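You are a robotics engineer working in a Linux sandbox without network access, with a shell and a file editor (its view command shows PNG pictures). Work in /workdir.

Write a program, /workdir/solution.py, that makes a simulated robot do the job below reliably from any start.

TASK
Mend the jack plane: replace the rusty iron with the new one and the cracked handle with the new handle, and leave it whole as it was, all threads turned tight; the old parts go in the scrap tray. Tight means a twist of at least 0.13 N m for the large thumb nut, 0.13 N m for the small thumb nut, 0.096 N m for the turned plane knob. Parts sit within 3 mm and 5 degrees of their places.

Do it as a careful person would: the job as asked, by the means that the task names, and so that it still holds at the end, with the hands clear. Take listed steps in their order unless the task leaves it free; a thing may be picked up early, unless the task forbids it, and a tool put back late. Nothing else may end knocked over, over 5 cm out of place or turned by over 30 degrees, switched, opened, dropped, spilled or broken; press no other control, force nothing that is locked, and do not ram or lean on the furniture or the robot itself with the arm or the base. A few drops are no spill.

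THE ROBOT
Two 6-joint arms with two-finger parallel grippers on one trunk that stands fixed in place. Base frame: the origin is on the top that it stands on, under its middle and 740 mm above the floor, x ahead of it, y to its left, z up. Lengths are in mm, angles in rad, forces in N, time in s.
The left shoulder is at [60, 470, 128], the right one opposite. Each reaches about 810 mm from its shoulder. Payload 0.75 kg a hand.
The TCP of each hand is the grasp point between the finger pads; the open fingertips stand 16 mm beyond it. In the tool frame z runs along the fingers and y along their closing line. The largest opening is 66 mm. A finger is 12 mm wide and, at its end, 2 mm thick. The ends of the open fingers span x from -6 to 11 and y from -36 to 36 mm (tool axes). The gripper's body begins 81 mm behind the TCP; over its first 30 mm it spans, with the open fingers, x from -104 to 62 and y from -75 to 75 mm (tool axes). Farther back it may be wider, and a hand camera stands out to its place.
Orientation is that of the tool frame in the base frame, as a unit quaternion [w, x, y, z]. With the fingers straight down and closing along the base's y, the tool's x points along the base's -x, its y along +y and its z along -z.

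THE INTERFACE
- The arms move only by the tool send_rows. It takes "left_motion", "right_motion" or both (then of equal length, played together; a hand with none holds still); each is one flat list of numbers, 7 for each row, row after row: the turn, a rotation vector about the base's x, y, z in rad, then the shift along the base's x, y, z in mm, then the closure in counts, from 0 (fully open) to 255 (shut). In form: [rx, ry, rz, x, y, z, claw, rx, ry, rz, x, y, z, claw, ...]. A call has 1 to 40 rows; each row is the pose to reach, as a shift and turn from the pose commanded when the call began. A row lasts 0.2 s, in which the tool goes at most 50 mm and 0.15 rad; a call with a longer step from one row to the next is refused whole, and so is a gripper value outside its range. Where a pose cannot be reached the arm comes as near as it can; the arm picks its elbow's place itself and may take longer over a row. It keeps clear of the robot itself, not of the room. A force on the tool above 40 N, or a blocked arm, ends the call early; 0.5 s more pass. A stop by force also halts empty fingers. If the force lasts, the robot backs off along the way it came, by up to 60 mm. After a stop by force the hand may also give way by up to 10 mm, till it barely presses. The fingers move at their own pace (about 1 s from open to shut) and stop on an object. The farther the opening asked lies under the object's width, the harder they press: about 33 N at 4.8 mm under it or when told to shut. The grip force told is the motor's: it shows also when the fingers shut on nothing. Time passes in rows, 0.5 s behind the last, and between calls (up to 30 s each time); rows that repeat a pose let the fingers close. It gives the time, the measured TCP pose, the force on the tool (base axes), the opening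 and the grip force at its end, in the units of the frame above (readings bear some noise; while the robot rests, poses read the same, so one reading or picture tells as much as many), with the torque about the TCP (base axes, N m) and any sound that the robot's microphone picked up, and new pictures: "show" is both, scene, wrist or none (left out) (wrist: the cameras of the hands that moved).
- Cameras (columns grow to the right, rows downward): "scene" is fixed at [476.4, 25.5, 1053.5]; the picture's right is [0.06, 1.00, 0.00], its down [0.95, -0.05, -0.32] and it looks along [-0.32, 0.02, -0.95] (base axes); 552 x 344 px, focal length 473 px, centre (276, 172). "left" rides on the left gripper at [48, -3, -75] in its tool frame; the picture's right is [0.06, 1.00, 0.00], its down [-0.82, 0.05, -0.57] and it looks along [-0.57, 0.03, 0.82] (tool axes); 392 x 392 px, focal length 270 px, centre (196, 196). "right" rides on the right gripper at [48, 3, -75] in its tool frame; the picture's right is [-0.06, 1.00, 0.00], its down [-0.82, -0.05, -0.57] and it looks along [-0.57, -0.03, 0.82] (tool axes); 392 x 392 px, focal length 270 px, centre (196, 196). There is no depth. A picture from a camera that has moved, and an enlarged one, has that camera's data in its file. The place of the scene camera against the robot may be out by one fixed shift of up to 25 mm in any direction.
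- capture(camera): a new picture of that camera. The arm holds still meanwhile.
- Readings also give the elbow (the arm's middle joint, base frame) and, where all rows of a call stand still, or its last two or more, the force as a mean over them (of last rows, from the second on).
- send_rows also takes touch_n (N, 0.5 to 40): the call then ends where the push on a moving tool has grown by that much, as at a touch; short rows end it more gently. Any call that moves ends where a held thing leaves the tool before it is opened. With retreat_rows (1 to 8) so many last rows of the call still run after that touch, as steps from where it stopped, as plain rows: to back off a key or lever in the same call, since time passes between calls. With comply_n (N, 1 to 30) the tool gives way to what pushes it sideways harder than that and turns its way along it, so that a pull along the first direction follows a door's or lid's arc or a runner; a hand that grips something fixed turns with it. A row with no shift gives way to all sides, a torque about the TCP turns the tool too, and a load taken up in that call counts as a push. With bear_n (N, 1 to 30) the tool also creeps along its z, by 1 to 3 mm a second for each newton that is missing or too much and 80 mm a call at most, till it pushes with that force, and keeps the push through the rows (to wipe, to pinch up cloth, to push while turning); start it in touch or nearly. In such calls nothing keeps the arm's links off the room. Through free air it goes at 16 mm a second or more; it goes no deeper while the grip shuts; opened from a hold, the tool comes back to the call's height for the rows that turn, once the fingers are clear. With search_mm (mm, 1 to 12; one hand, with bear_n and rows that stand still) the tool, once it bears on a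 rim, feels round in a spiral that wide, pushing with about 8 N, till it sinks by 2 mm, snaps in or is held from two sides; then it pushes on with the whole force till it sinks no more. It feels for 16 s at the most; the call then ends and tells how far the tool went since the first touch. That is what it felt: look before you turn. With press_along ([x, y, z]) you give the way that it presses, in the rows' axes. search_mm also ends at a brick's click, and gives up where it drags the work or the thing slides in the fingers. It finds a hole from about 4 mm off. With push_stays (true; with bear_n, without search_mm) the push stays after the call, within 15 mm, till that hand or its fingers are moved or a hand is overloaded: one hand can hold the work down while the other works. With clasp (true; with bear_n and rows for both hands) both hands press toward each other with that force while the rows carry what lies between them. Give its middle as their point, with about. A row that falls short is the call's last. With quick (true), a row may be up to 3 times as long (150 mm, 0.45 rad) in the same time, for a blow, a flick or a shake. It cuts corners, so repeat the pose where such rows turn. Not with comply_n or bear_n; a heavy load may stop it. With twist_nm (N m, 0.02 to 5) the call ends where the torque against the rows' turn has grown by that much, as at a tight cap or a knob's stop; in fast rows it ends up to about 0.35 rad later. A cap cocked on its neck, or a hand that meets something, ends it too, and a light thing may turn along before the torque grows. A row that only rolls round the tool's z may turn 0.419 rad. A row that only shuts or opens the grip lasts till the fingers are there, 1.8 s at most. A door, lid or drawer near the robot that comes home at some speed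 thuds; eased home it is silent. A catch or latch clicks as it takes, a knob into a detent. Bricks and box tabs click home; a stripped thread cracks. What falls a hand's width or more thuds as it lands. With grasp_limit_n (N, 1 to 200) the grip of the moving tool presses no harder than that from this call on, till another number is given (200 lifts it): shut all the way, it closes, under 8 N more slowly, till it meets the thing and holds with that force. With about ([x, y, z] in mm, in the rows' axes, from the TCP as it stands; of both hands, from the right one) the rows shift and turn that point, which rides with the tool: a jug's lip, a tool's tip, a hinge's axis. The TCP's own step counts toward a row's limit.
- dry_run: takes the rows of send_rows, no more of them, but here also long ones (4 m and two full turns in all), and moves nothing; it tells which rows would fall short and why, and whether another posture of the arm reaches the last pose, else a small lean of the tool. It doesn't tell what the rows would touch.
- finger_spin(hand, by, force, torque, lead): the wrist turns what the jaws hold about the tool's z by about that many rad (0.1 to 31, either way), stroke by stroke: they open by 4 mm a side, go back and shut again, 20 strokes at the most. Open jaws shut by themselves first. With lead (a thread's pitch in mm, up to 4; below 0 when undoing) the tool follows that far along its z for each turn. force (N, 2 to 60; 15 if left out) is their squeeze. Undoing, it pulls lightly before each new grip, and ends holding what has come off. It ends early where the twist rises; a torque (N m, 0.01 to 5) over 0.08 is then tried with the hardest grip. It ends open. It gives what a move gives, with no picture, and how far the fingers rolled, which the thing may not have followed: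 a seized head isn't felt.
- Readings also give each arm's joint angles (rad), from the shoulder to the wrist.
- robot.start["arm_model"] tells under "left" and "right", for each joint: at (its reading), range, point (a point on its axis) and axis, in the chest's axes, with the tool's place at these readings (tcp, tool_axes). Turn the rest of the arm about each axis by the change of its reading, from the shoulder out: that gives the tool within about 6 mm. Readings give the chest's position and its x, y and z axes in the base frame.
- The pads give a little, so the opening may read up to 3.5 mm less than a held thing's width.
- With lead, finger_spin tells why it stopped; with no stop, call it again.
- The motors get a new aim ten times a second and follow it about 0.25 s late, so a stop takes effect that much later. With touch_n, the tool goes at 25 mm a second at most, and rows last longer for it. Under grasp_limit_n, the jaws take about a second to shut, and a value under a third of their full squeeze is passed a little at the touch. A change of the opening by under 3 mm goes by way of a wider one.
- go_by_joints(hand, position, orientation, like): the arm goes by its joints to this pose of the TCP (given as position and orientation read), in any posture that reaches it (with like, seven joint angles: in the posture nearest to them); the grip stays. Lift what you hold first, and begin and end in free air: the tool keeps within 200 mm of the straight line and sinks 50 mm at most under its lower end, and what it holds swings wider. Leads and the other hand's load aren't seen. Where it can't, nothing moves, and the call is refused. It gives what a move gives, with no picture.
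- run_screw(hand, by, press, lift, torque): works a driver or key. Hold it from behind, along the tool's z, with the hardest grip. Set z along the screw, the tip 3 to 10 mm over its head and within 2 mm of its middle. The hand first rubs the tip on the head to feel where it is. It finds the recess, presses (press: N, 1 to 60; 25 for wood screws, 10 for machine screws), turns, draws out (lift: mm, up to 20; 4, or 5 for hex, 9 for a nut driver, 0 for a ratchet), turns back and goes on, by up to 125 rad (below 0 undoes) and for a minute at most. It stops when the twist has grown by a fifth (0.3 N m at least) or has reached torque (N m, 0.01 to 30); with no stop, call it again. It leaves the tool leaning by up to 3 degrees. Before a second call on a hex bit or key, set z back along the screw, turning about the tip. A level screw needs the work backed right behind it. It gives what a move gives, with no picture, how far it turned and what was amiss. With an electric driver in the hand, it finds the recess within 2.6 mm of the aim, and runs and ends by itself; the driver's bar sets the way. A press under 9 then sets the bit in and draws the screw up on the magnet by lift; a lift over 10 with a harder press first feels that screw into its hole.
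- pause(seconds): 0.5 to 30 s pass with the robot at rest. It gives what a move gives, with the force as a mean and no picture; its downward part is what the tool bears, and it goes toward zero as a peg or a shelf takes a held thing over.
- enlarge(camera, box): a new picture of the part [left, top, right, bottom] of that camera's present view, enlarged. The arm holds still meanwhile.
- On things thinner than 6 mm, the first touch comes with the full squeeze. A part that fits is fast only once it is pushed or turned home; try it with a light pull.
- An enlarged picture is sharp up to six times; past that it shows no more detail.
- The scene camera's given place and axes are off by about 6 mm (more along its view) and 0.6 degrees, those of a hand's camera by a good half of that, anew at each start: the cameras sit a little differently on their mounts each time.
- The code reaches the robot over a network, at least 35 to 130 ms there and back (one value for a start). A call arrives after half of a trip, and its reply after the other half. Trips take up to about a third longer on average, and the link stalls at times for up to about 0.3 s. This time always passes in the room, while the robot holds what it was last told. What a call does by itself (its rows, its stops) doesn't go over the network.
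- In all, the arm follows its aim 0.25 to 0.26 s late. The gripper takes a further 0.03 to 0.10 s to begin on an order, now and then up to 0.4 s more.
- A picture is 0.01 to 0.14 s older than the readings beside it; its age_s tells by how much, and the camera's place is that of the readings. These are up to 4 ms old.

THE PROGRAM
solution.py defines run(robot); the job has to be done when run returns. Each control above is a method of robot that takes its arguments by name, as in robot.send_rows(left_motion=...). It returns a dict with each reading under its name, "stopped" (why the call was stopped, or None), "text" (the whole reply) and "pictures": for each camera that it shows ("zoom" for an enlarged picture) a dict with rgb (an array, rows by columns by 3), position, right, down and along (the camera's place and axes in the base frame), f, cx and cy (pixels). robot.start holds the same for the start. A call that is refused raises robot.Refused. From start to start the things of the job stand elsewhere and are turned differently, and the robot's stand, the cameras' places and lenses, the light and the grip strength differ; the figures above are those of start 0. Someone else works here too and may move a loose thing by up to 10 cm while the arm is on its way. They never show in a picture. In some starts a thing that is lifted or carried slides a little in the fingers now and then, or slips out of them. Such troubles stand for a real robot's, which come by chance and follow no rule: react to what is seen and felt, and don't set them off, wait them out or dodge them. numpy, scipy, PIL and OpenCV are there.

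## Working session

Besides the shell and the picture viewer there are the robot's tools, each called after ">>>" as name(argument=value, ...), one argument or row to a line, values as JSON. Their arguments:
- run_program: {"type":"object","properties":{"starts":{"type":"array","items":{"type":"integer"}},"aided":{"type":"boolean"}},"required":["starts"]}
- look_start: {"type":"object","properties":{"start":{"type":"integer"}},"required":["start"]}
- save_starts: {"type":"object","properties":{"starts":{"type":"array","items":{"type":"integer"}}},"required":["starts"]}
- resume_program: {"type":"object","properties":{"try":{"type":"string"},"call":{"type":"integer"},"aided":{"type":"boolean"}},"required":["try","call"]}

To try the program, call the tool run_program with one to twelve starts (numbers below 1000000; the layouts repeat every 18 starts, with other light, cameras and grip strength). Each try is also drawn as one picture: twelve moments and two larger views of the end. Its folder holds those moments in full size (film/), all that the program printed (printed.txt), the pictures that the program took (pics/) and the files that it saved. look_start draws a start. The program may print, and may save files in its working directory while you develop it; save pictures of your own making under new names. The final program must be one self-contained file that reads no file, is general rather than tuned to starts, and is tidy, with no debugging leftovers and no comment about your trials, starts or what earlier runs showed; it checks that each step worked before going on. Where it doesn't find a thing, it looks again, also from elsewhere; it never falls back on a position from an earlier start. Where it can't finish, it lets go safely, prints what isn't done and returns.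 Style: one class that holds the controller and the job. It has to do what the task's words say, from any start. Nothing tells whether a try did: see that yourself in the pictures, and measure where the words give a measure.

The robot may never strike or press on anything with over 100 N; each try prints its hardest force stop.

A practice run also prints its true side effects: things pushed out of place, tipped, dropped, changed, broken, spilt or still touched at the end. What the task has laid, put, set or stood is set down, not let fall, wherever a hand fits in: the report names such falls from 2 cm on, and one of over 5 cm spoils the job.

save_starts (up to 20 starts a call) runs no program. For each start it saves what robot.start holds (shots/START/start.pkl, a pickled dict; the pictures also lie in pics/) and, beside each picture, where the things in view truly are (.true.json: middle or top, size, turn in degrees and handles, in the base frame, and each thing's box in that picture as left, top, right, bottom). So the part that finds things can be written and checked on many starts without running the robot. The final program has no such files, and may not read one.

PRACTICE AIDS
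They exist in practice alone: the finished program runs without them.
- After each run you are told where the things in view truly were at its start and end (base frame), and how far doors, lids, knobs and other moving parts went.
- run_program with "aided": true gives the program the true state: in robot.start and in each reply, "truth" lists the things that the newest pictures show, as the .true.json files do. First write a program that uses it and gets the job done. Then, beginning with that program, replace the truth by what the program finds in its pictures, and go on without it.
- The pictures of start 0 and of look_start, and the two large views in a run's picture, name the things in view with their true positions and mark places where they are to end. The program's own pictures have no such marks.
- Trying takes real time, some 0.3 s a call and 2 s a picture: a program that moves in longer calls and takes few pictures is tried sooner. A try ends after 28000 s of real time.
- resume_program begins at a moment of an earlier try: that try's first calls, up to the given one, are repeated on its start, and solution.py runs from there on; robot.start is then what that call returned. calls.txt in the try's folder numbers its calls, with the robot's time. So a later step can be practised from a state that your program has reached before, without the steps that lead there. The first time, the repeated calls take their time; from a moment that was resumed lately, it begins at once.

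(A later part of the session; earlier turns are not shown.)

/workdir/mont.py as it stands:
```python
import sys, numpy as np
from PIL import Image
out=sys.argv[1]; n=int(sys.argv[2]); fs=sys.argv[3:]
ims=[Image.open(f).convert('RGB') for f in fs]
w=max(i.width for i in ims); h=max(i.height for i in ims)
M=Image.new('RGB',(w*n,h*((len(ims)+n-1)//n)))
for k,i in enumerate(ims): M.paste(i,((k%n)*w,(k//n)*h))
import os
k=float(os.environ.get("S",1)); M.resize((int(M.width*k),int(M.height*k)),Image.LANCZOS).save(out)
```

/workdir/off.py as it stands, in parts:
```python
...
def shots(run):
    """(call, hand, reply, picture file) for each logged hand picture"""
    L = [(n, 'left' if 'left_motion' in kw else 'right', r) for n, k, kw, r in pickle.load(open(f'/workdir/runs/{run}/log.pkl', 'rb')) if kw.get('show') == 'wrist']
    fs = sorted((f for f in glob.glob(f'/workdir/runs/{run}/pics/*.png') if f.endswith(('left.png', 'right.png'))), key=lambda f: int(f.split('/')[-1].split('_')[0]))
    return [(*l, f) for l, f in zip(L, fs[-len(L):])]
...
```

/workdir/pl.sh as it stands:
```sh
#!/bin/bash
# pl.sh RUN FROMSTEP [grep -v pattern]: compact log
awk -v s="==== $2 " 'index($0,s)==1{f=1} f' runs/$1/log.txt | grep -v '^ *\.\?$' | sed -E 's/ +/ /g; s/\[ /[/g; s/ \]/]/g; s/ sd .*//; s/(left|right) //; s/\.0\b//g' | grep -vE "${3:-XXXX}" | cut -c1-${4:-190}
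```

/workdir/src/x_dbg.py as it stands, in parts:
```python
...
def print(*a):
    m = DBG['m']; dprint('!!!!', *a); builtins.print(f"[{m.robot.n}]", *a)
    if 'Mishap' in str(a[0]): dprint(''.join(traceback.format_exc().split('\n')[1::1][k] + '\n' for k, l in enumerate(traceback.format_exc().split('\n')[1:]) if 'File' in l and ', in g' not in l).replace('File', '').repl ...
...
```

>>> run_program(
  starts=[150,151,152,153,154,155,156,157,158,159,160,161],
  aided=true,
)

```text
start 150: the program ran to its end; ended at 1812 s after 836 calls; force stops 0; side effects: none; picture: runs/033_start150/film.png
truly, at the start (base frame, mm): jack plane middle [133.0, 35.0, 54.0], turned 104.0 degrees; new iron middle [266.0, 297.0, 14.0], turned 75.0 degrees; lever cap middle [138.0, 13.0, 26.0], turned 104.0 degrees; new handle middle [269.0, 170.0, 47.0], turned -165.0 degrees; turned plane knob middle [161.0, -82.0, 32.0], turned 104.0 degrees; large thumb nut middle [137.0, 19.0, 50.0], turned 104.0 degrees; small thumb nut middle [110.0, 130.0, 107.0], turned 104.0 degrees; rusty iron middle [137.0, 18.0, 16.0], turned 104.0 degrees; cracked handle middle [110.0, 130.0, 53.0], turned 104.0 degrees; iron rest middle [237.0, 305.0, 6.0], turned 75.0 degrees; scrap tray middle [160.0, -230.0, 14.0], turned 90.0 degrees
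truly, at the end (base frame, mm): jack plane middle [128.0, 49.0, 54.0], turned 103.0 degrees; new iron middle [132.0, 32.0, 16.0], turned 103.0 degrees; lever cap middle [133.0, 26.0, 26.0], turned 103.0 degrees; new handle middle [106.0, 144.0, 53.0], turned 103.0 degrees; turned plane knob middle [155.0, -68.0, 32.0], turned 103.0 degrees; large thumb nut middle [132.0, 33.0, 50.0], turned 50.0 degrees; small thumb nut middle [106.0, 144.0, 107.0], turned -112.0 degrees; rusty iron middle [219.0, -231.0, 6.0], turned -90.0 degrees; cracked handle middle [114.0, -193.0, 51.0], turned 0.0 degrees; scrap top [160.0, -230.0, 4.0], turned 90.0 degrees; iron rest middle [237.0, 305.0, 6.0], turned 75.0 degrees; scrap tray middle [160.0, -230.0, 14.0], turned 90.0 degrees
[758] The plane is mended.

start 151: the program ran to its end; ended at 1765 s after 778 calls; force stops 0; side effects: none; picture: runs/033_start151/film.png
truly, at the start (base frame, mm): jack plane middle [111.0, -23.0, 54.0], turned -94.0 degrees; new iron middle [36.0, -264.0, 14.0], turned -114.0 degrees; lever cap middle [113.0, -1.0, 26.0], turned -94.0 degrees; new handle middle [208.0, -319.0, 47.0], turned 31.0 degrees; turned plane knob middle [120.0, 96.0, 32.0], turned -94.0 degrees; large thumb nut middle [113.0, -7.0, 50.0], turned -94.0 degrees; small thumb nut middle [104.0, -121.0, 107.0], turned -94.0 degrees; rusty iron middle [113.0, -7.0, 16.0], turned -94.0 degrees; cracked handle middle [104.0, -121.0, 53.0], turned -94.0 degrees; scrap top [40.0, 230.0, 4.0], turned -90.0 degrees; plane leaflet middle [333.0, 23.0, 133.0], turned -90.0 degrees; scrap tray middle [40.0, 230.0, 14.0], turned -90.0 degrees; iron rest middle [63.0, -277.0, 6.0], turned -114.0 degrees
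truly, at the end (base frame, mm): jack plane middle [111.0, -33.0, 54.0], turned -96.0 degrees; new iron middle [113.0, -16.0, 16.0], turned -96.0 degrees; lever cap middle [113.0, -10.0, 26.0], turned -96.0 degrees; new handle middle [100.0, -130.0, 53.0], turned -96.0 degrees; turned plane knob middle [123.0, 86.0, 32.0], turned -96.0 degrees; large thumb nut middle [112.0, -17.0, 50.0], turned -132.0 degrees; small thumb nut middle [100.0, -130.0, 107.0], turned 33.0 degrees; rusty iron middle [101.0, 228.0, 6.0], turned -90.0 degrees; cracked handle middle [-7.0, 188.0, 51.0], turned 179.0 degrees; scrap top [40.0, 230.0, 4.0], turned -90.0 degrees; iron rest middle [63.0, -277.0, 6.0], turned -114.0 degrees
[705] The plane is mended.

start 152: the simulator could not run this start; take another

start 153: the program ran to its end; ended at 2005 s after 878 calls; force stops 0; side effects: none; picture: runs/033_start153/film.png
truly, at the start (base frame, mm): jack plane middle [161.0, 48.0, 54.0], turned 75.0 degrees; new iron middle [186.0, 310.0, 14.0], turned 72.0 degrees; lever cap middle [155.0, 26.0, 26.0], turned 75.0 degrees; new handle middle [2.0, 132.0, 47.0], turned -26.0 degrees; turned plane knob middle [130.0, -68.0, 32.0], turned 75.0 degrees; large thumb nut middle [157.0, 33.0, 50.0], turned 75.0 degrees; small thumb nut middle [187.0, 143.0, 107.0], turned 75.0 degrees; rusty iron middle [157.0, 32.0, 16.0], turned 75.0 degrees; cracked handle middle [187.0, 143.0, 53.0], turned 75.0 degrees; scrap top [160.0, -230.0, 4.0], turned 90.0 degrees; scrap tray middle [160.0, -230.0, 14.0], turned 90.0 degrees; iron rest middle [158.0, 319.0, 6.0], turned 72.0 degrees
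truly, at the end (base frame, mm): jack plane middle [161.0, 61.0, 54.0], turned 72.0 degrees; new iron middle [156.0, 44.0, 16.0], turned 72.0 degrees; lever cap middle [155.0, 38.0, 26.0], turned 72.0 degrees; new handle middle [192.0, 153.0, 53.0], turned 72.0 degrees; turned plane knob middle [124.0, -53.0, 32.0], turned 72.0 degrees; large thumb nut middle [156.0, 45.0, 50.0], turned 67.0 degrees; small thumb nut middle [191.0, 154.0, 107.0], turned -120.0 degrees; rusty iron middle [224.0, -229.0, 6.0], turned -90.0 degrees; cracked handle middle [118.0, -192.0, 51.0], turned 0.0 degrees; scrap top [160.0, -230.0, 4.0], turned 90.0 degrees; iron rest middle [158.0, 319.0, 6.0], turned 72.0 degrees; scrap tray middle [160.0, -230.0, 14.0], turned 90.0 degrees
[802] The plane is mended.

start 154: the program ran to its end; ended at 1746 s after 760 calls; force stops 0; side effects: none; picture: runs/033_start154/film.png
truly, at the start (base frame, mm): jack plane middle [169.0, 76.0, 54.0], turned 87.0 degrees; new iron middle [267.0, 362.0, 14.0], turned 101.0 degrees; lever cap middle [168.0, 53.0, 26.0], turned 87.0 degrees; new handle middle [48.0, 234.0, 47.0], turned 34.0 degrees; turned plane knob middle [164.0, -44.0, 32.0], turned 87.0 degrees; large thumb nut middle [168.0, 60.0, 50.0], turned 87.0 degrees; small thumb nut middle [174.0, 174.0, 107.0], turned 87.0 degrees; rusty iron middle [168.0, 59.0, 16.0], turned 87.0 degrees; cracked handle middle [174.0, 174.0, 53.0], turned 87.0 degrees; iron rest middle [238.0, 356.0, 6.0], turned 101.0 degrees; scrap tray middle [160.0, -230.0, 14.0], turned 90.0 degrees
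truly, at the end (base frame, mm): jack plane middle [169.0, 81.0, 54.0], turned 85.0 degrees; new iron middle [168.0, 64.0, 16.0], turned 85.0 degrees; lever cap middle [167.0, 58.0, 26.0], turned 85.0 degrees; new handle middle [177.0, 178.0, 53.0], turned 85.0 degrees; turned plane knob middle [159.0, -38.0, 32.0], turned 85.0 degrees; large thumb nut middle [168.0, 65.0, 50.0], turned 57.0 degrees; small thumb nut middle [177.0, 179.0, 107.0], turned 52.0 degrees; rusty iron middle [221.0, -230.0, 6.0], turned 90.0 degrees; cracked handle middle [160.0, -243.0, 51.0], turned -90.0 degrees; scrap top [160.0, -230.0, 4.0], turned 90.0 degrees; iron rest middle [238.0, 356.0, 6.0], turned 101.0 degrees; scrap tray middle [160.0, -230.0, 14.0], turned 90.0 degrees
[686] The plane is mended.

start 155: the program ran to its end; ended at 1848 s after 831 calls; force stops 0; side effects: none; picture: runs/033_start155/film.png
truly, at the start (base frame, mm): jack plane middle [150.0, 79.0, 54.0], turned 78.0 degrees; new iron middle [183.0, 350.0, 14.0], turned 108.0 degrees; lever cap middle [145.0, 57.0, 26.0], turned 78.0 degrees; new handle middle [20.0, 242.0, 47.0], turned -101.0 degrees; turned plane knob middle [125.0, -39.0, 32.0], turned 78.0 degrees; large thumb nut middle [147.0, 63.0, 50.0], turned 78.0 degrees; small thumb nut middle [171.0, 174.0, 107.0], turned 78.0 degrees; rusty iron middle [147.0, 62.0, 16.0], turned 78.0 degrees; cracked handle middle [171.0, 174.0, 53.0], turned 78.0 degrees; scrap top [160.0, -230.0, 4.0], turned 90.0 degrees; iron rest middle [155.0, 341.0, 6.0], turned 108.0 degrees; scrap tray middle [160.0, -230.0, 14.0], turned 90.0 degrees
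truly, at the end (base frame, mm): jack plane middle [146.0, 92.0, 54.0], turned 75.0 degrees; new iron middle [141.0, 74.0, 15.0], turned 75.0 degrees; lever cap middle [140.0, 69.0, 26.0], turned 75.0 degrees; new handle middle [171.0, 186.0, 53.0], turned 75.0 degrees; turned plane knob middle [114.0, -24.0, 32.0], turned 75.0 degrees; large thumb nut middle [141.0, 76.0, 50.0], turned 45.0 degrees; small thumb nut middle [171.0, 186.0, 107.0], turned -127.0 degrees; rusty iron middle [221.0, -230.0, 6.0], turned 90.0 degrees; cracked handle middle [161.0, -244.0, 51.0], turned 90.0 degrees; scrap top [160.0, -230.0, 4.0], turned 90.0 degrees; iron rest middle [155.0, 341.0, 6.0], turned 108.0 degrees; scrap tray middle [160.0, -230.0, 14.0], turned 90.0 degrees
[757] The plane is mended.

start 156: the simulator could not run this start; take another

start 157: the program did not end by itself; ended at 92 s after 41 calls; force stops 0; side effects: none; picture: runs/033_start157/film.png
truly, at the start (base frame, mm): jack plane middle [164.0, 83.0, 54.0], turned 107.0 degrees; new iron middle [301.0, 309.0, 14.0], turned 82.0 degrees; lever cap middle [170.0, 61.0, 26.0], turned 107.0 degrees; new handle middle [127.0, 333.0, 47.0], turned -109.0 degrees; turned plane knob middle [198.0, -32.0, 32.0], turned 107.0 degrees; large thumb nut middle [168.0, 67.0, 50.0], turned 107.0 degrees; small thumb nut middle [135.0, 177.0, 107.0], turned 107.0 degrees; rusty iron middle [168.0, 67.0, 16.0], turned 107.0 degrees; cracked handle middle [135.0, 177.0, 53.0], turned 107.0 degrees; scrap top [210.0, -230.0, 4.0], turned 90.0 degrees; iron rest middle [272.0, 313.0, 6.0], turned 82.0 degrees; scrap tray middle [210.0, -230.0, 14.0], turned 90.0 degrees
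truly, at the end (base frame, mm): jack plane middle [164.0, 83.0, 54.0], turned 107.0 degrees; new iron middle [301.0, 309.0, 14.0], turned 82.0 degrees; lever cap middle [170.0, 61.0, 26.0], turned 107.0 degrees; new handle middle [127.0, 333.0, 47.0], turned -109.0 degrees; turned plane knob middle [198.0, -32.0, 32.0], turned 107.0 degrees; large thumb nut middle [168.0, 67.0, 50.0], turned 107.0 degrees; small thumb nut middle [135.0, 177.0, 107.0], turned 107.0 degrees; rusty iron middle [168.0, 67.0, 16.0], turned 107.0 degrees; cracked handle middle [135.0, 177.0, 53.0], turned 107.0 degrees; scrap top [210.0, -230.0, 4.0], turned 90.0 degrees; scrap tray middle [210.0, -230.0, 14.0], turned 90.0 degrees; iron rest middle [272.0, 313.0, 6.0], turned 82.0 degrees

start 158: the program ran to its end; ended at 1727 s after 526 calls; force stops 0; side effects: none; picture: runs/033_start158/film.png
truly, at the start (base frame, mm): jack plane middle [109.0, 36.0, 54.0], turned 99.0 degrees; new iron middle [103.0, 286.0, 14.0], turned 112.0 degrees; lever cap middle [113.0, 14.0, 26.0], turned 99.0 degrees; new handle middle [240.0, 95.0, 47.0], turned 114.0 degrees; turned plane knob middle [128.0, -82.0, 32.0], turned 99.0 degrees; large thumb nut middle [112.0, 20.0, 50.0], turned 99.0 degrees; small thumb nut middle [94.0, 133.0, 107.0], turned 99.0 degrees; rusty iron middle [112.0, 20.0, 16.0], turned 99.0 degrees; cracked handle middle [94.0, 133.0, 53.0], turned 99.0 degrees; scrap top [160.0, -230.0, 4.0], turned 90.0 degrees; scrap tray middle [160.0, -230.0, 14.0], turned 90.0 degrees; iron rest middle [76.0, 274.0, 6.0], turned 112.0 degrees
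truly, at the end (base frame, mm): jack plane middle [110.0, 36.0, 54.0], turned 99.0 degrees; new iron middle [103.0, 286.0, 14.0], turned 112.0 degrees; lever cap middle [117.0, -15.0, 37.0], turned 116.0 degrees; new handle middle [240.0, 95.0, 47.0], turned 114.0 degrees; turned plane knob middle [129.0, -83.0, 32.0], turned 99.0 degrees; large thumb nut middle [207.0, 9.0, 7.0], turned -66.0 degrees; small thumb nut middle [94.0, 132.0, 107.0], turned 91.0 degrees; rusty iron middle [113.0, 19.0, 16.0], turned 99.0 degrees; cracked handle middle [94.0, 132.0, 53.0], turned 99.0 degrees; scrap top [160.0, -230.0, 4.0], turned 90.0 degrees; scrap tray middle [160.0, -230.0, 14.0], turned 90.0 degrees; iron rest middle [76.0, 274.0, 6.0], turned 112.0 degrees
[190] Mishap: the left arm stopped in row 9 (left hand): the held thing left the tool; the commanded pose is now the measured one.
[227] Mishap: the cap is not to be found.
[287] Mishap: the cap is not to be found.
[336] Mishap: the cap is not to be found.
[385] Mishap: the cap is not to be found.
[436] Mishap: the cap is not to be found.
[486] Mishap: the cap is not to be found.
[487] Not done: set aside cap, scrap rusty iron, fit new iron, fit cap, screw on large nut, set aside small nut, scrap cracked handle, fit new handle, screw on small nut, screw on knob, screw on large nut.

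start 159: the program ran to its end; ended at 2142 s after 924 calls; force stops 0; side effects: none; picture: runs/033_start159/film.png
truly, at the start (base frame, mm): jack plane middle [139.0, 92.0, 54.0], turned 78.0 degrees; new iron middle [262.0, 335.0, 14.0], turned 89.0 degrees; lever cap middle [135.0, 70.0, 26.0], turned 78.0 degrees; new handle middle [91.0, 114.0, 30.0], turned 141.0 degrees; turned plane knob middle [115.0, -26.0, 32.0], turned 78.0 degrees; large thumb nut middle [136.0, 76.0, 50.0], turned 78.0 degrees; small thumb nut middle [159.0, 188.0, 107.0], turned 78.0 degrees; rusty iron middle [136.0, 75.0, 16.0], turned 78.0 degrees; cracked handle middle [159.0, 188.0, 53.0], turned 78.0 degrees; scrap top [160.0, -230.0, 4.0], turned 90.0 degrees; iron rest middle [232.0, 336.0, 6.0], turned 89.0 degrees; scrap tray middle [160.0, -230.0, 14.0], turned 90.0 degrees
truly, at the end (base frame, mm): jack plane middle [136.0, 101.0, 54.0], turned 75.0 degrees; new iron middle [131.0, 84.0, 16.0], turned 75.0 degrees; lever cap middle [130.0, 78.0, 26.0], turned 75.0 degrees; new handle middle [162.0, 195.0, 53.0], turned 75.0 degrees; turned plane knob middle [104.0, -15.0, 32.0], turned 75.0 degrees; large thumb nut middle [131.0, 85.0, 50.0], turned 165.0 degrees; small thumb nut middle [162.0, 195.0, 107.0], turned -132.0 degrees; rusty iron middle [208.0, -229.0, 6.0], turned -90.0 degrees; cracked handle middle [116.0, -244.0, 51.0], turned 90.0 degrees; scrap top [161.0, -230.0, 4.0], turned 90.0 degrees; iron rest middle [232.0, 336.0, 6.0], turned 89.0 degrees; scrap tray middle [161.0, -230.0, 14.0], turned 90.0 degrees
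[368] Mishap: the large nut is not where it was.
[842] The plane is mended.

start 160: the program ran to its end; ended at 2246 s after 991 calls; force stops 0; side effects: none; picture: runs/033_start160/film.png
truly, at the start (base frame, mm): jack plane middle [198.0, -7.0, 54.0], turned 97.0 degrees; new iron middle [209.0, 346.0, 14.0], turned 106.0 degrees; lever cap middle [201.0, -29.0, 26.0], turned 97.0 degrees; new handle middle [58.0, 128.0, 47.0], turned -160.0 degrees; turned plane knob middle [214.0, -126.0, 32.0], turned 97.0 degrees; large thumb nut middle [200.0, -23.0, 50.0], turned 97.0 degrees; small thumb nut middle [185.0, 90.0, 107.0], turned 97.0 degrees; rusty iron middle [200.0, -23.0, 16.0], turned 97.0 degrees; cracked handle middle [185.0, 90.0, 53.0], turned 97.0 degrees; scrap top [210.0, -280.0, 4.0], turned 90.0 degrees; scrap tray middle [210.0, -280.0, 14.0], turned 90.0 degrees; iron rest middle [180.0, 337.0, 6.0], turned 106.0 degrees
truly, at the end (base frame, mm): jack plane middle [195.0, 2.0, 54.0], turned 94.0 degrees; new iron middle [196.0, -16.0, 15.0], turned 94.0 degrees; lever cap middle [197.0, -21.0, 26.0], turned 94.0 degrees; new handle middle [189.0, 100.0, 53.0], turned 94.0 degrees; turned plane knob middle [203.0, -118.0, 32.0], turned 94.0 degrees; large thumb nut middle [196.0, -14.0, 50.0], turned 3.0 degrees; small thumb nut middle [189.0, 100.0, 107.0], turned 46.0 degrees; rusty iron middle [260.0, -279.0, 6.0], turned 90.0 degrees; cracked handle middle [163.0, -291.0, 51.0], turned 179.0 degrees; scrap top [210.0, -280.0, 4.0], turned 90.0 degrees; iron rest middle [180.0, 337.0, 6.0], turned 106.0 degrees; scrap tray middle [210.0, -280.0, 14.0], turned 90.0 degrees
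[310] Mishap: the large nut is not where it was.
[908] The plane is mended.

start 161: the program ran to its end; ended at 2149 s after 914 calls; force stops 0; side effects: none; picture: runs/033_start161/film.png
truly, at the start (base frame, mm): jack plane middle [166.0, 23.0, 54.0], turned 77.0 degrees; new iron middle [184.0, 303.0, 14.0], turned 64.0 degrees; lever cap middle [161.0, 2.0, 26.0], turned 77.0 degrees; new handle middle [10.0, 128.0, 47.0], turned 116.0 degrees; turned plane knob middle [140.0, -94.0, 32.0], turned 77.0 degrees; large thumb nut middle [162.0, 8.0, 50.0], turned 77.0 degrees; small thumb nut middle [187.0, 119.0, 107.0], turned 77.0 degrees; rusty iron middle [162.0, 7.0, 16.0], turned 77.0 degrees; cracked handle middle [187.0, 119.0, 53.0], turned 77.0 degrees; scrap top [160.0, -280.0, 4.0], turned 90.0 degrees; iron rest middle [157.0, 316.0, 6.0], turned 64.0 degrees; scrap tray middle [160.0, -280.0, 14.0], turned 90.0 degrees
truly, at the end (base frame, mm): jack plane middle [164.0, 29.0, 54.0], turned 76.0 degrees; new iron middle [160.0, 12.0, 15.0], turned 75.0 degrees; lever cap middle [159.0, 6.0, 26.0], turned 76.0 degrees; new handle middle [189.0, 124.0, 53.0], turned 76.0 degrees; turned plane knob middle [134.0, -87.0, 32.0], turned 76.0 degrees; large thumb nut middle [160.0, 14.0, 50.0], turned -9.0 degrees; small thumb nut middle [188.0, 124.0, 107.0], turned -169.0 degrees; rusty iron middle [208.0, -278.0, 6.0], turned 90.0 degrees; cracked handle middle [113.0, -239.0, 51.0], turned 180.0 degrees; scrap top [160.0, -280.0, 4.0], turned 90.0 degrees; iron rest middle [157.0, 316.0, 6.0], turned 64.0 degrees; scrap tray middle [160.0, -280.0, 14.0], turned 90.0 degrees
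[248] Mishap: the left arm stopped in row 8 (left hand): the held thing left the tool; the commanded pose is now the measured one.
[358] Mishap: the left arm stopped in row 8 (left hand): the held thing left the tool; the commanded pose is now the measured one.
[835] The plane is mended.
```

```bash
cd /workdir; ls runs/033_start157 | head -20; cat runs/033_start157/printed.txt | tail; tail -5 runs/033_start157/log.txt; tail -4 runs/033_start157/calls.txt | cut -c1-200; ls runs | grep 033; grep -H PROBE runs/033_*/log.txt | sed 's/runs.033_start//; s/.log.txt//'
```

```text
calls.txt
film
film.png
log.txt
o000.jpg
o001.jpg
o002.jpg
o003.jpg
o004.jpg
o005.jpg
o006.jpg
o007.jpg
pics
printed.txt
solution.py
state0.pkl
[41-41 t92] candidates tray [ 231.  -246.8   -7.3] y89.4 t3.0 ; [ 231.  -246.8   -7.4] y-90.6 t3.0 ; [ 222.  -251.6  -10.8] y-89.9 t3.3 TRUE scrap tra [210, -230, 14] 90 0
   fit o004 confirm tray share 0.97 step [-0.5  2.9 -0. ] [ 0.   0.1 -7.3]
   fit o005 confirm tray share 0.85 step [-1.8  0.   0.4] [-2.   2.7 -1. ]
   fit o006 confirm tray share 0.98 step [ 0.2  0.5 -0. ] [-2.4  1.2  0.4]
   fit o007 confirm tray share 0.98 step [0.2 0.3 0.4] [2.8 3.3 4.8]
38 86.7 s send_rows
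39 87.4 s send_rows
40 91.4 s send_rows
41 92.2 s send_rows
033_start150
033_start151
033_start152
033_start153
033_start154
033_start155
033_start156
033_start157
033_start158
033_start159
033_start160
033_start161
150:PROBE large nut 0.05 0.11 0.09 0.08 [0] 0.13 0.12 0.10 0.16 [1] 0.14 0.10 0.18 0.13 [2] 0.13 0.15 0.26 0.14 [2] 0.18 0.19 0.24 0.18 [3]
150:PROBE small nut 0.04 0.03 0.12 0.08 [0] 0.12 0.13 0.16 0.11 [0] 0.10 0.13 0.12 0.25 [1] 0.18 0.15 0.24 0.14 [1] 0.10 0.23 0.21 0.24 [2]
151:PROBE large nut 0.08 0.07 0.09 0.12 [0] 0.14 0.13 0.05 0.12 [0] 0.10 0.10 0.04 0.01 [0] 0.14 0.13 0.08 0.18 [1] 0.16 0.18 0.19 0.19 [2]
151:PROBE small nut 0.02 0.07 0.12 0.09 [0] 0.07 0.19 0.20 0.04 [1] 0.09 0.15 0.13 0.16 [1] 0.19 0.15 0.19 0.12 [2] 0.18 0.28 0.16 0.13 [3]
153:PROBE large nut 0.02 0.01 0.11 0.06 [1] 0.15 0.09 0.12 0.02 [1] 0.14 0.12 0.09 0.08 [1] 0.13 0.10 0.05 0.05 [1] 0.00 0.15 0.16 0.15 [2]
153:PROBE small nut 0.05 0.05 0.09 0.10 [0] 0.09 0.25 0.10 0.08 [0] 0.08 0.20 0.16 0.13 [1] 0.19 0.16 0.16 0.20 [1] 0.22 0.19 0.18 0.29 [3]
154:PROBE large nut 0.02 0.08 0.08 0.09 [0] 0.17 0.11 0.06 0.20 [1] 0.13 0.10 0.08 0.25 [2] 0.14 0.12 0.25 0.18 [3] 0.11 0.26 0.20 0.21 [3]
154:PROBE small nut 0.12 0.05 0.00 0.09 [0] 0.04 0.11 0.05 0.05 [0] 0.09 0.03 0.12 0.07 [-1] 0.10 0.15 0.12 0.19 [-1] 0.16 0.27 0.16 0.12 [0]
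155:PROBE large nut 0.09 0.08 0.09 0.07 [0] 0.11 0.12 0.11 0.11 [0] 0.14 0.17 0.12 0.13 [1] 0.26 0.21 0.15 0.09 [2] 0.15 0.22 0.20 0.29 [3]
155:PROBE small nut 0.04 0.11 0.08 0.08 [0] 0.18 0.14 0.11 0.08 [0] 0.12 0.20 0.15 0.12 [1] 0.17 0.15 0.18 0.16 [1] 0.23 0.19 0.17 0.16 [2]
158:PROBE small nut 0.08 0.04 0.11 0.06 [1] 0.08 0.03 0.08 0.10 [2] 0.12 0.07 0.13 0.05 [4] 0.10 0.13 0.14 0.14 [5] 0.13 0.13 0.18 0.20 [7]
159:PROBE large nut 0.02 0.07 0.06 0.20 [1] 0.12 0.09 0.11 0.11 [1] 0.15 0.14 0.10 0.21 [2] 0.26 0.15 0.08 0.14 [2] 0.26 0.15 0.22 0.19 [4]
159:PROBE small nut 0.06 0.05 0.04 0.19 [0] 0.13 0.13 0.08 0.21 [1] 0.07 0.19 0.14 0.14 [1] 0.21 0.12 0.14 0.22 [2] 0.17 0.21 0.19 0.22 [3]
160:PROBE large nut 0.00 0.09 0.10 0.08 [0] 0.19 0.12 0.11 0.03 [1] 0.17 0.10 0.10 0.16 [2] 0.15 0.15 0.14 0.17 [2] 0.10 0.17 0.13 0.13 [3]
160:PROBE small nut 0.07 0.05 0.10 0.09 [0] 0.10 0.20 0.11 0.08 [0] 0.08 0.17 0.18 0.11 [0] 0.22 0.18 0.15 0.20 [1] 0.24 0.17 0.23 0.21 [1]
161:PROBE large nut 0.10 0.12 0.11 0.14 [0] 0.04 0.20 0.12 0.07 [0] 0.20 0.16 0.09 0.23 [1] 0.14 0.19 0.18 0.12 [1] 0.15 0.32 0.21 0.18 [3]
161:PROBE small nut 0.10 0.08 0.04 0.19 [1] 0.12 0.10 0.10 0.06 [1] 0.11 0.20 0.13 0.13 [1] 0.12 0.18 0.10 0.13 [2] 0.14 0.15 0.17 0.16 [2]
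```

```bash
cd /workdir && ./pl.sh 033_start158 4 'settle|glide|travel|fit o' 230 | head -60; ls runs/033_start158 | grep -v '^o' | head -40
```

```text
==== 4 set_aside cap call 176 t 502.2 real 00:38:54
[176-176 t502] plan cap None
[176-176 t502] plan cap tool tilt 0 -> [220. 205. 0.1] y180 t12.5
[178-179 t510] look plane jack plan [110, 36, 54] 99 0 | lever cap [113, 13, 26] 99 0
[180-181 t514] look plane jack plan [110, 36, 54] 99 0 | lever cap [113, 13, 26] 99 0
[182-183 t518] look plane jack plan [110, 36, 54] 99 0 | lever cap [113, 13, 26] 99 0
[183-184 t520] close cap w 43.5 G 31.9
[184-184 t520] take cap [5.91 0.27 26.94]
 [190] send_rows {} STOP stopped in row 9 (hand): the held thing left the tool; the commanded pose is now the measured one
!!!! Mishap: the arm stopped in row 9 (left hand): the held thing left the tool; the commanded pose is now the measured one.
 "", line 1806, in attempt
 "", line 1711, in set_aside
 "", line 1540, in lay_out
 "", line 1540, in <genexpr>
 "", line 1519, in move
 "", line 1496, in put
 "", line 802, in play
 "", line 787, in send
---- recover cap set()
[191-192 t536] anchor [121.05 25.31 160.18] F [-0.2, -0.4, 0]
[195-195 t541] candidates cap [113.5 -13.4 21.2] y-18.7 t90.8 TRUE lever cap [117, -15, 37] 116 52
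[197-197 t550] candidates cap TRUE lever cap [117, -15, 37] 116 52
[199-199 t561] candidates cap TRUE lever cap [117, -15, 37] 116 52
[201-201 t569] candidates cap TRUE lever cap [117, -15, 37] 116 52
[205-205 t587] candidates cap TRUE lever cap [117, -15, 37] 116 52
[207-207 t594] candidates cap TRUE lever cap [117, -15, 37] 116 52
[210-210 t609] candidates cap TRUE lever cap [117, -15, 37] 116 52
[212-212 t615] candidates cap TRUE lever cap [117, -15, 37] 116 52
[214-214 t622] candidates cap TRUE lever cap [117, -15, 37] 116 52
[218-218 t640] candidates cap TRUE lever cap [117, -15, 37] 116 52
[220-220 t646] candidates cap TRUE lever cap [117, -15, 37] 116 52
[223-223 t662] candidates cap TRUE lever cap [117, -15, 37] 116 52
[225-225 t668] candidates cap TRUE lever cap [117, -15, 37] 116 52
[227-227 t676] candidates cap TRUE lever cap [117, -15, 37] 116 52
!!!! Mishap: the cap is not to be found.
 "", line 1805, in attempt
 "", line 1918, in recover
 "", line 1798, in recover
 "", line 1205, in search
---- recover cap {'cap'}
[231-231 t696] candidates plane [102.4 32.8 0.3] y99 t0.5 TRUE jack plan [110, 36, 54] 99 0
[231-238 t720] study plane True [103. 34.9 -0.] y98.9 t0 fitted False TRUE jack plan [110, 36, 54] 99 0
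[241-241 t727] candidates cap [115.7 -10.1 22.3] y-16.5 t89.4 TRUE lever cap [117, -15, 37] 116 52
[241-245 t745] study cap False [117.5 -7.1 28.8] y-16.1 t88.6 fitted False TRUE lever cap [117, -15, 37] 116 52
[248-248 t756] candidates cap [117.2 -10.8 22.3] y-6.5 t96.4 ; [106. -18.8 23.4] y128.9 t178.2 TRUE lever cap [117, -15, 37] 116 52
[248-252 t771] study cap False [117.1 -10.6 22.2] y-6.8 t97.9 fitted False TRUE lever cap [117, -15, 37] 116 52
[255-255 t782] candidates cap TRUE lever cap [117, -15, 37] 116 52
[257-257 t790] candidates cap [105.1 -7.8 23.9] y122.2 t179.7 TRUE lever cap [117, -15, 37] 116 52
[257-261 t807] study cap False [104.4 -7.1 26.] y121.9 t178.2 fitted False TRUE lever cap [117, -15, 37] 116 52
[265-265 t822] candidates cap TRUE lever cap [117, -15, 37] 116 52
[267-267 t829] candidates cap TRUE lever cap [117, -15, 37] 116 52
[270-270 t845] candidates cap TRUE lever cap [117, -15, 37] 116 52
[272-272 t851] candidates cap TRUE lever cap [117, -15, 37] 116 52
[274-274 t858] candidates cap TRUE lever cap [117, -15, 37] 116 52
[278-278 t876] candidates cap TRUE lever cap [117, -15, 37] 116 52
[280-280 t882] candidates cap TRUE lever cap [117, -15, 37] 116 52
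[283-283 t897] candidates cap TRUE lever cap [117, -15, 37] 116 52
[285-285 t902] candidates cap TRUE lever cap [117, -15, 37] 116 52
[287-287 t910] candidates cap TRUE lever cap [117, -15, 37] 116 52
!!!! Mishap: the cap is not to be found.
calls.txt
chart.png
film
film.png
log.pkl
log.txt
pics
printed.txt
solution.py
state0.pkl
state1.pkl
state2.pkl
state3.pkl
state4.pkl
state4r190.pkl
state4r227.pkl
state4r287.pkl
state4r336.pkl
state4r385.pkl
state4r436.pkl
state5.pkl
```

```bash
cd /workdir && free -m; dmesg 2>/dev/null | tail -3; cat /sys/fs/cgroup/memory.max /sys/fs/cgroup/memory.events /sys/fs/cgroup/memory.peak 2>/dev/null; df -h /workdir | tail -1; du -sh runs; ls runs/033_start152 runs/033_start156; ls runs/033_start158/pics | grep png | sed -n 60,90p | tr '\n' ' '; cat off.py
```

```text
               total        used        free      shared  buff/cache   available
Mem:            3987         468        3124          13         671        3518
Swap:              0           0           0
/dev/vda        252G  6.8G   75G   9% /
5.2G	runs
runs/033_start152:
log.txt
o000.jpg
o001.jpg
o002.jpg
o003.jpg
o004.jpg
o005.jpg
pics
printed.txt
solution.py
state0.pkl

runs/033_start156:
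log.txt
o000.jpg
o001.jpg
o002.jpg
o003.jpg
o004.jpg
o005.jpg
o006.jpg
o007.jpg
o008.jpg
o009.jpg
pics
printed.txt
solution.py
state0.pkl
247_left.png 249_left.png 251_left.png 256_right.png 258_right.png 262_right.png 264_right.png 266_right.png 271_left.png 274_left.png 276_left.png 278_left.png 281_left.png 286_right.png 289_left.png 293_right.png 297_left.png 299_left.png 303_right.png 307_right.png 310_right.png 313_right.png 315_right.png 317_right.png 322_left.png 324_left.png 327_left.png 329_left.png 331_left.png 334_left.png 338_left.png exec(open('/workdir/solution.py').read().split('# ---- development only')[0])
import pickle, time, glob, dev
np.set_printoptions(suppress=True, linewidth=200, precision=2)
def state(run, k):
    k, n, d, g = pickle.load(open(f'/workdir/runs/{run}/state{k}.pkl', 'rb'))
    m = PlaneMender.__new__(PlaneMender); m.failures = Counter(); m.__dict__.update(d)
    m.now = [r for r in pickle.load(open(f'/workdir/runs/{run}/log.pkl', 'rb')) if r[0] <= n and 'time' in r[3] and 'left_position' in r[3]][-1][3]
    return m
def shots(run):
    """(call, hand, reply, picture file) for each logged hand picture"""
    L = [(n, 'left' if 'left_motion' in kw else 'right', r) for n, k, kw, r in pickle.load(open(f'/workdir/runs/{run}/log.pkl', 'rb')) if kw.get('show') == 'wrist']
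    fs = sorted((f for f in glob.glob(f'/workdir/runs/{run}/pics/*.png') if f.endswith(('left.png', 'right.png'))), key=lambda f: int(f.split('/')[-1].split('_')[0]))
    return [(*l, f) for l, f in zip(L, fs[-len(L):])]
def draw(c, mesh, view, cover=None, s=2, im=None, col=(0, 255, 255)):
    if im is None: im = cv2.resize(c['rgb'], None, fx=s, fy=s, interpolation=cv2.INTER_CUBIC)
    for u, v in (outline(c, mesh, view, cover, 3, 3000)['places'] + .5) * s - .5: cv2.circle(im, (int(u * 16), int(v * 16)), 12, col, -1, cv2.LINE_AA, 4)
    return im
def fixarms(m, s):
    d = pickle.load(open(f'/workdir/runs/{s}/log.pkl', 'rb'))
    for h in HANDS:
        a = m.arms[h]
        if 'signs' not in a:
            g = np.sign([-a['axes'][0, 2], 1, 1, 1, 1, -a['axes'][5] @ a['tool'][:3, 2]]); a['signs'] = g; a['axes'] = a['axes'] * g[:, None]; a['at'] = a['at'] * g
            a['cross'] = np.cross(np.eye(3), a['axes'][:, None]); m.errors[h][:6] *= g
def why(m, hand, tool, opening, points, lift):
    j = m.solve(hand, tool)
    if j is None: return 'unreach'
    if m.solve(hand, pose((0, 0, lift)) @ tool, j) is None: return 'nolift'
    back = tool @ pose((0, 0, -70))
    r = [m.clearance(w, opening, points) for w in (tool, (tool + back) / 2, back, pose((0, 0, lift)) @ tool)]
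    return f"room {np.round(r, 0)} back {m.solve(hand, back, j) is not None} tres {m.trespass(tool):.0f} j5 {j[5]:.1f} => {m.strain(hand, tool, opening, points, lift):.1f}"
```

```bash
cd /workdir && python3 - <<'EOF'
from off import *
S=shots('033_start158')
print([(s[0],s[3].split('/')[-1]) for s in S if 190<s[0]<262])
EOF
```

```text
[(195, '230_left.png'), (197, '232_left.png'), (199, '235_left.png'), (201, '237_left.png'), (205, '241_left.png'), (207, '244_left.png'), (210, '247_left.png'), (212, '249_left.png'), (214, '251_left.png'), (218, '256_right.png'), (220, '258_right.png'), (223, '262_right.png'), (225, '264_right.png'), (227, '266_right.png'), (231, '271_left.png'), (234, '274_left.png'), (236, '276_left.png'), (238, '278_left.png'), (241, '281_left.png'), (245, '286_right.png'), (248, '289_left.png'), (252, '293_right.png'), (255, '297_left.png'), (257, '299_left.png'), (261, '303_right.png')]
```

```bash
cd /workdir && P=runs/033_start158/pics; S=1 python3 mont.py /tmp/m.png 3 $P/230_left.png $P/232_left.png $P/235_left.png $P/281_left.png $P/286_right.png $P/289_left.png
```

```text
(no output)
```

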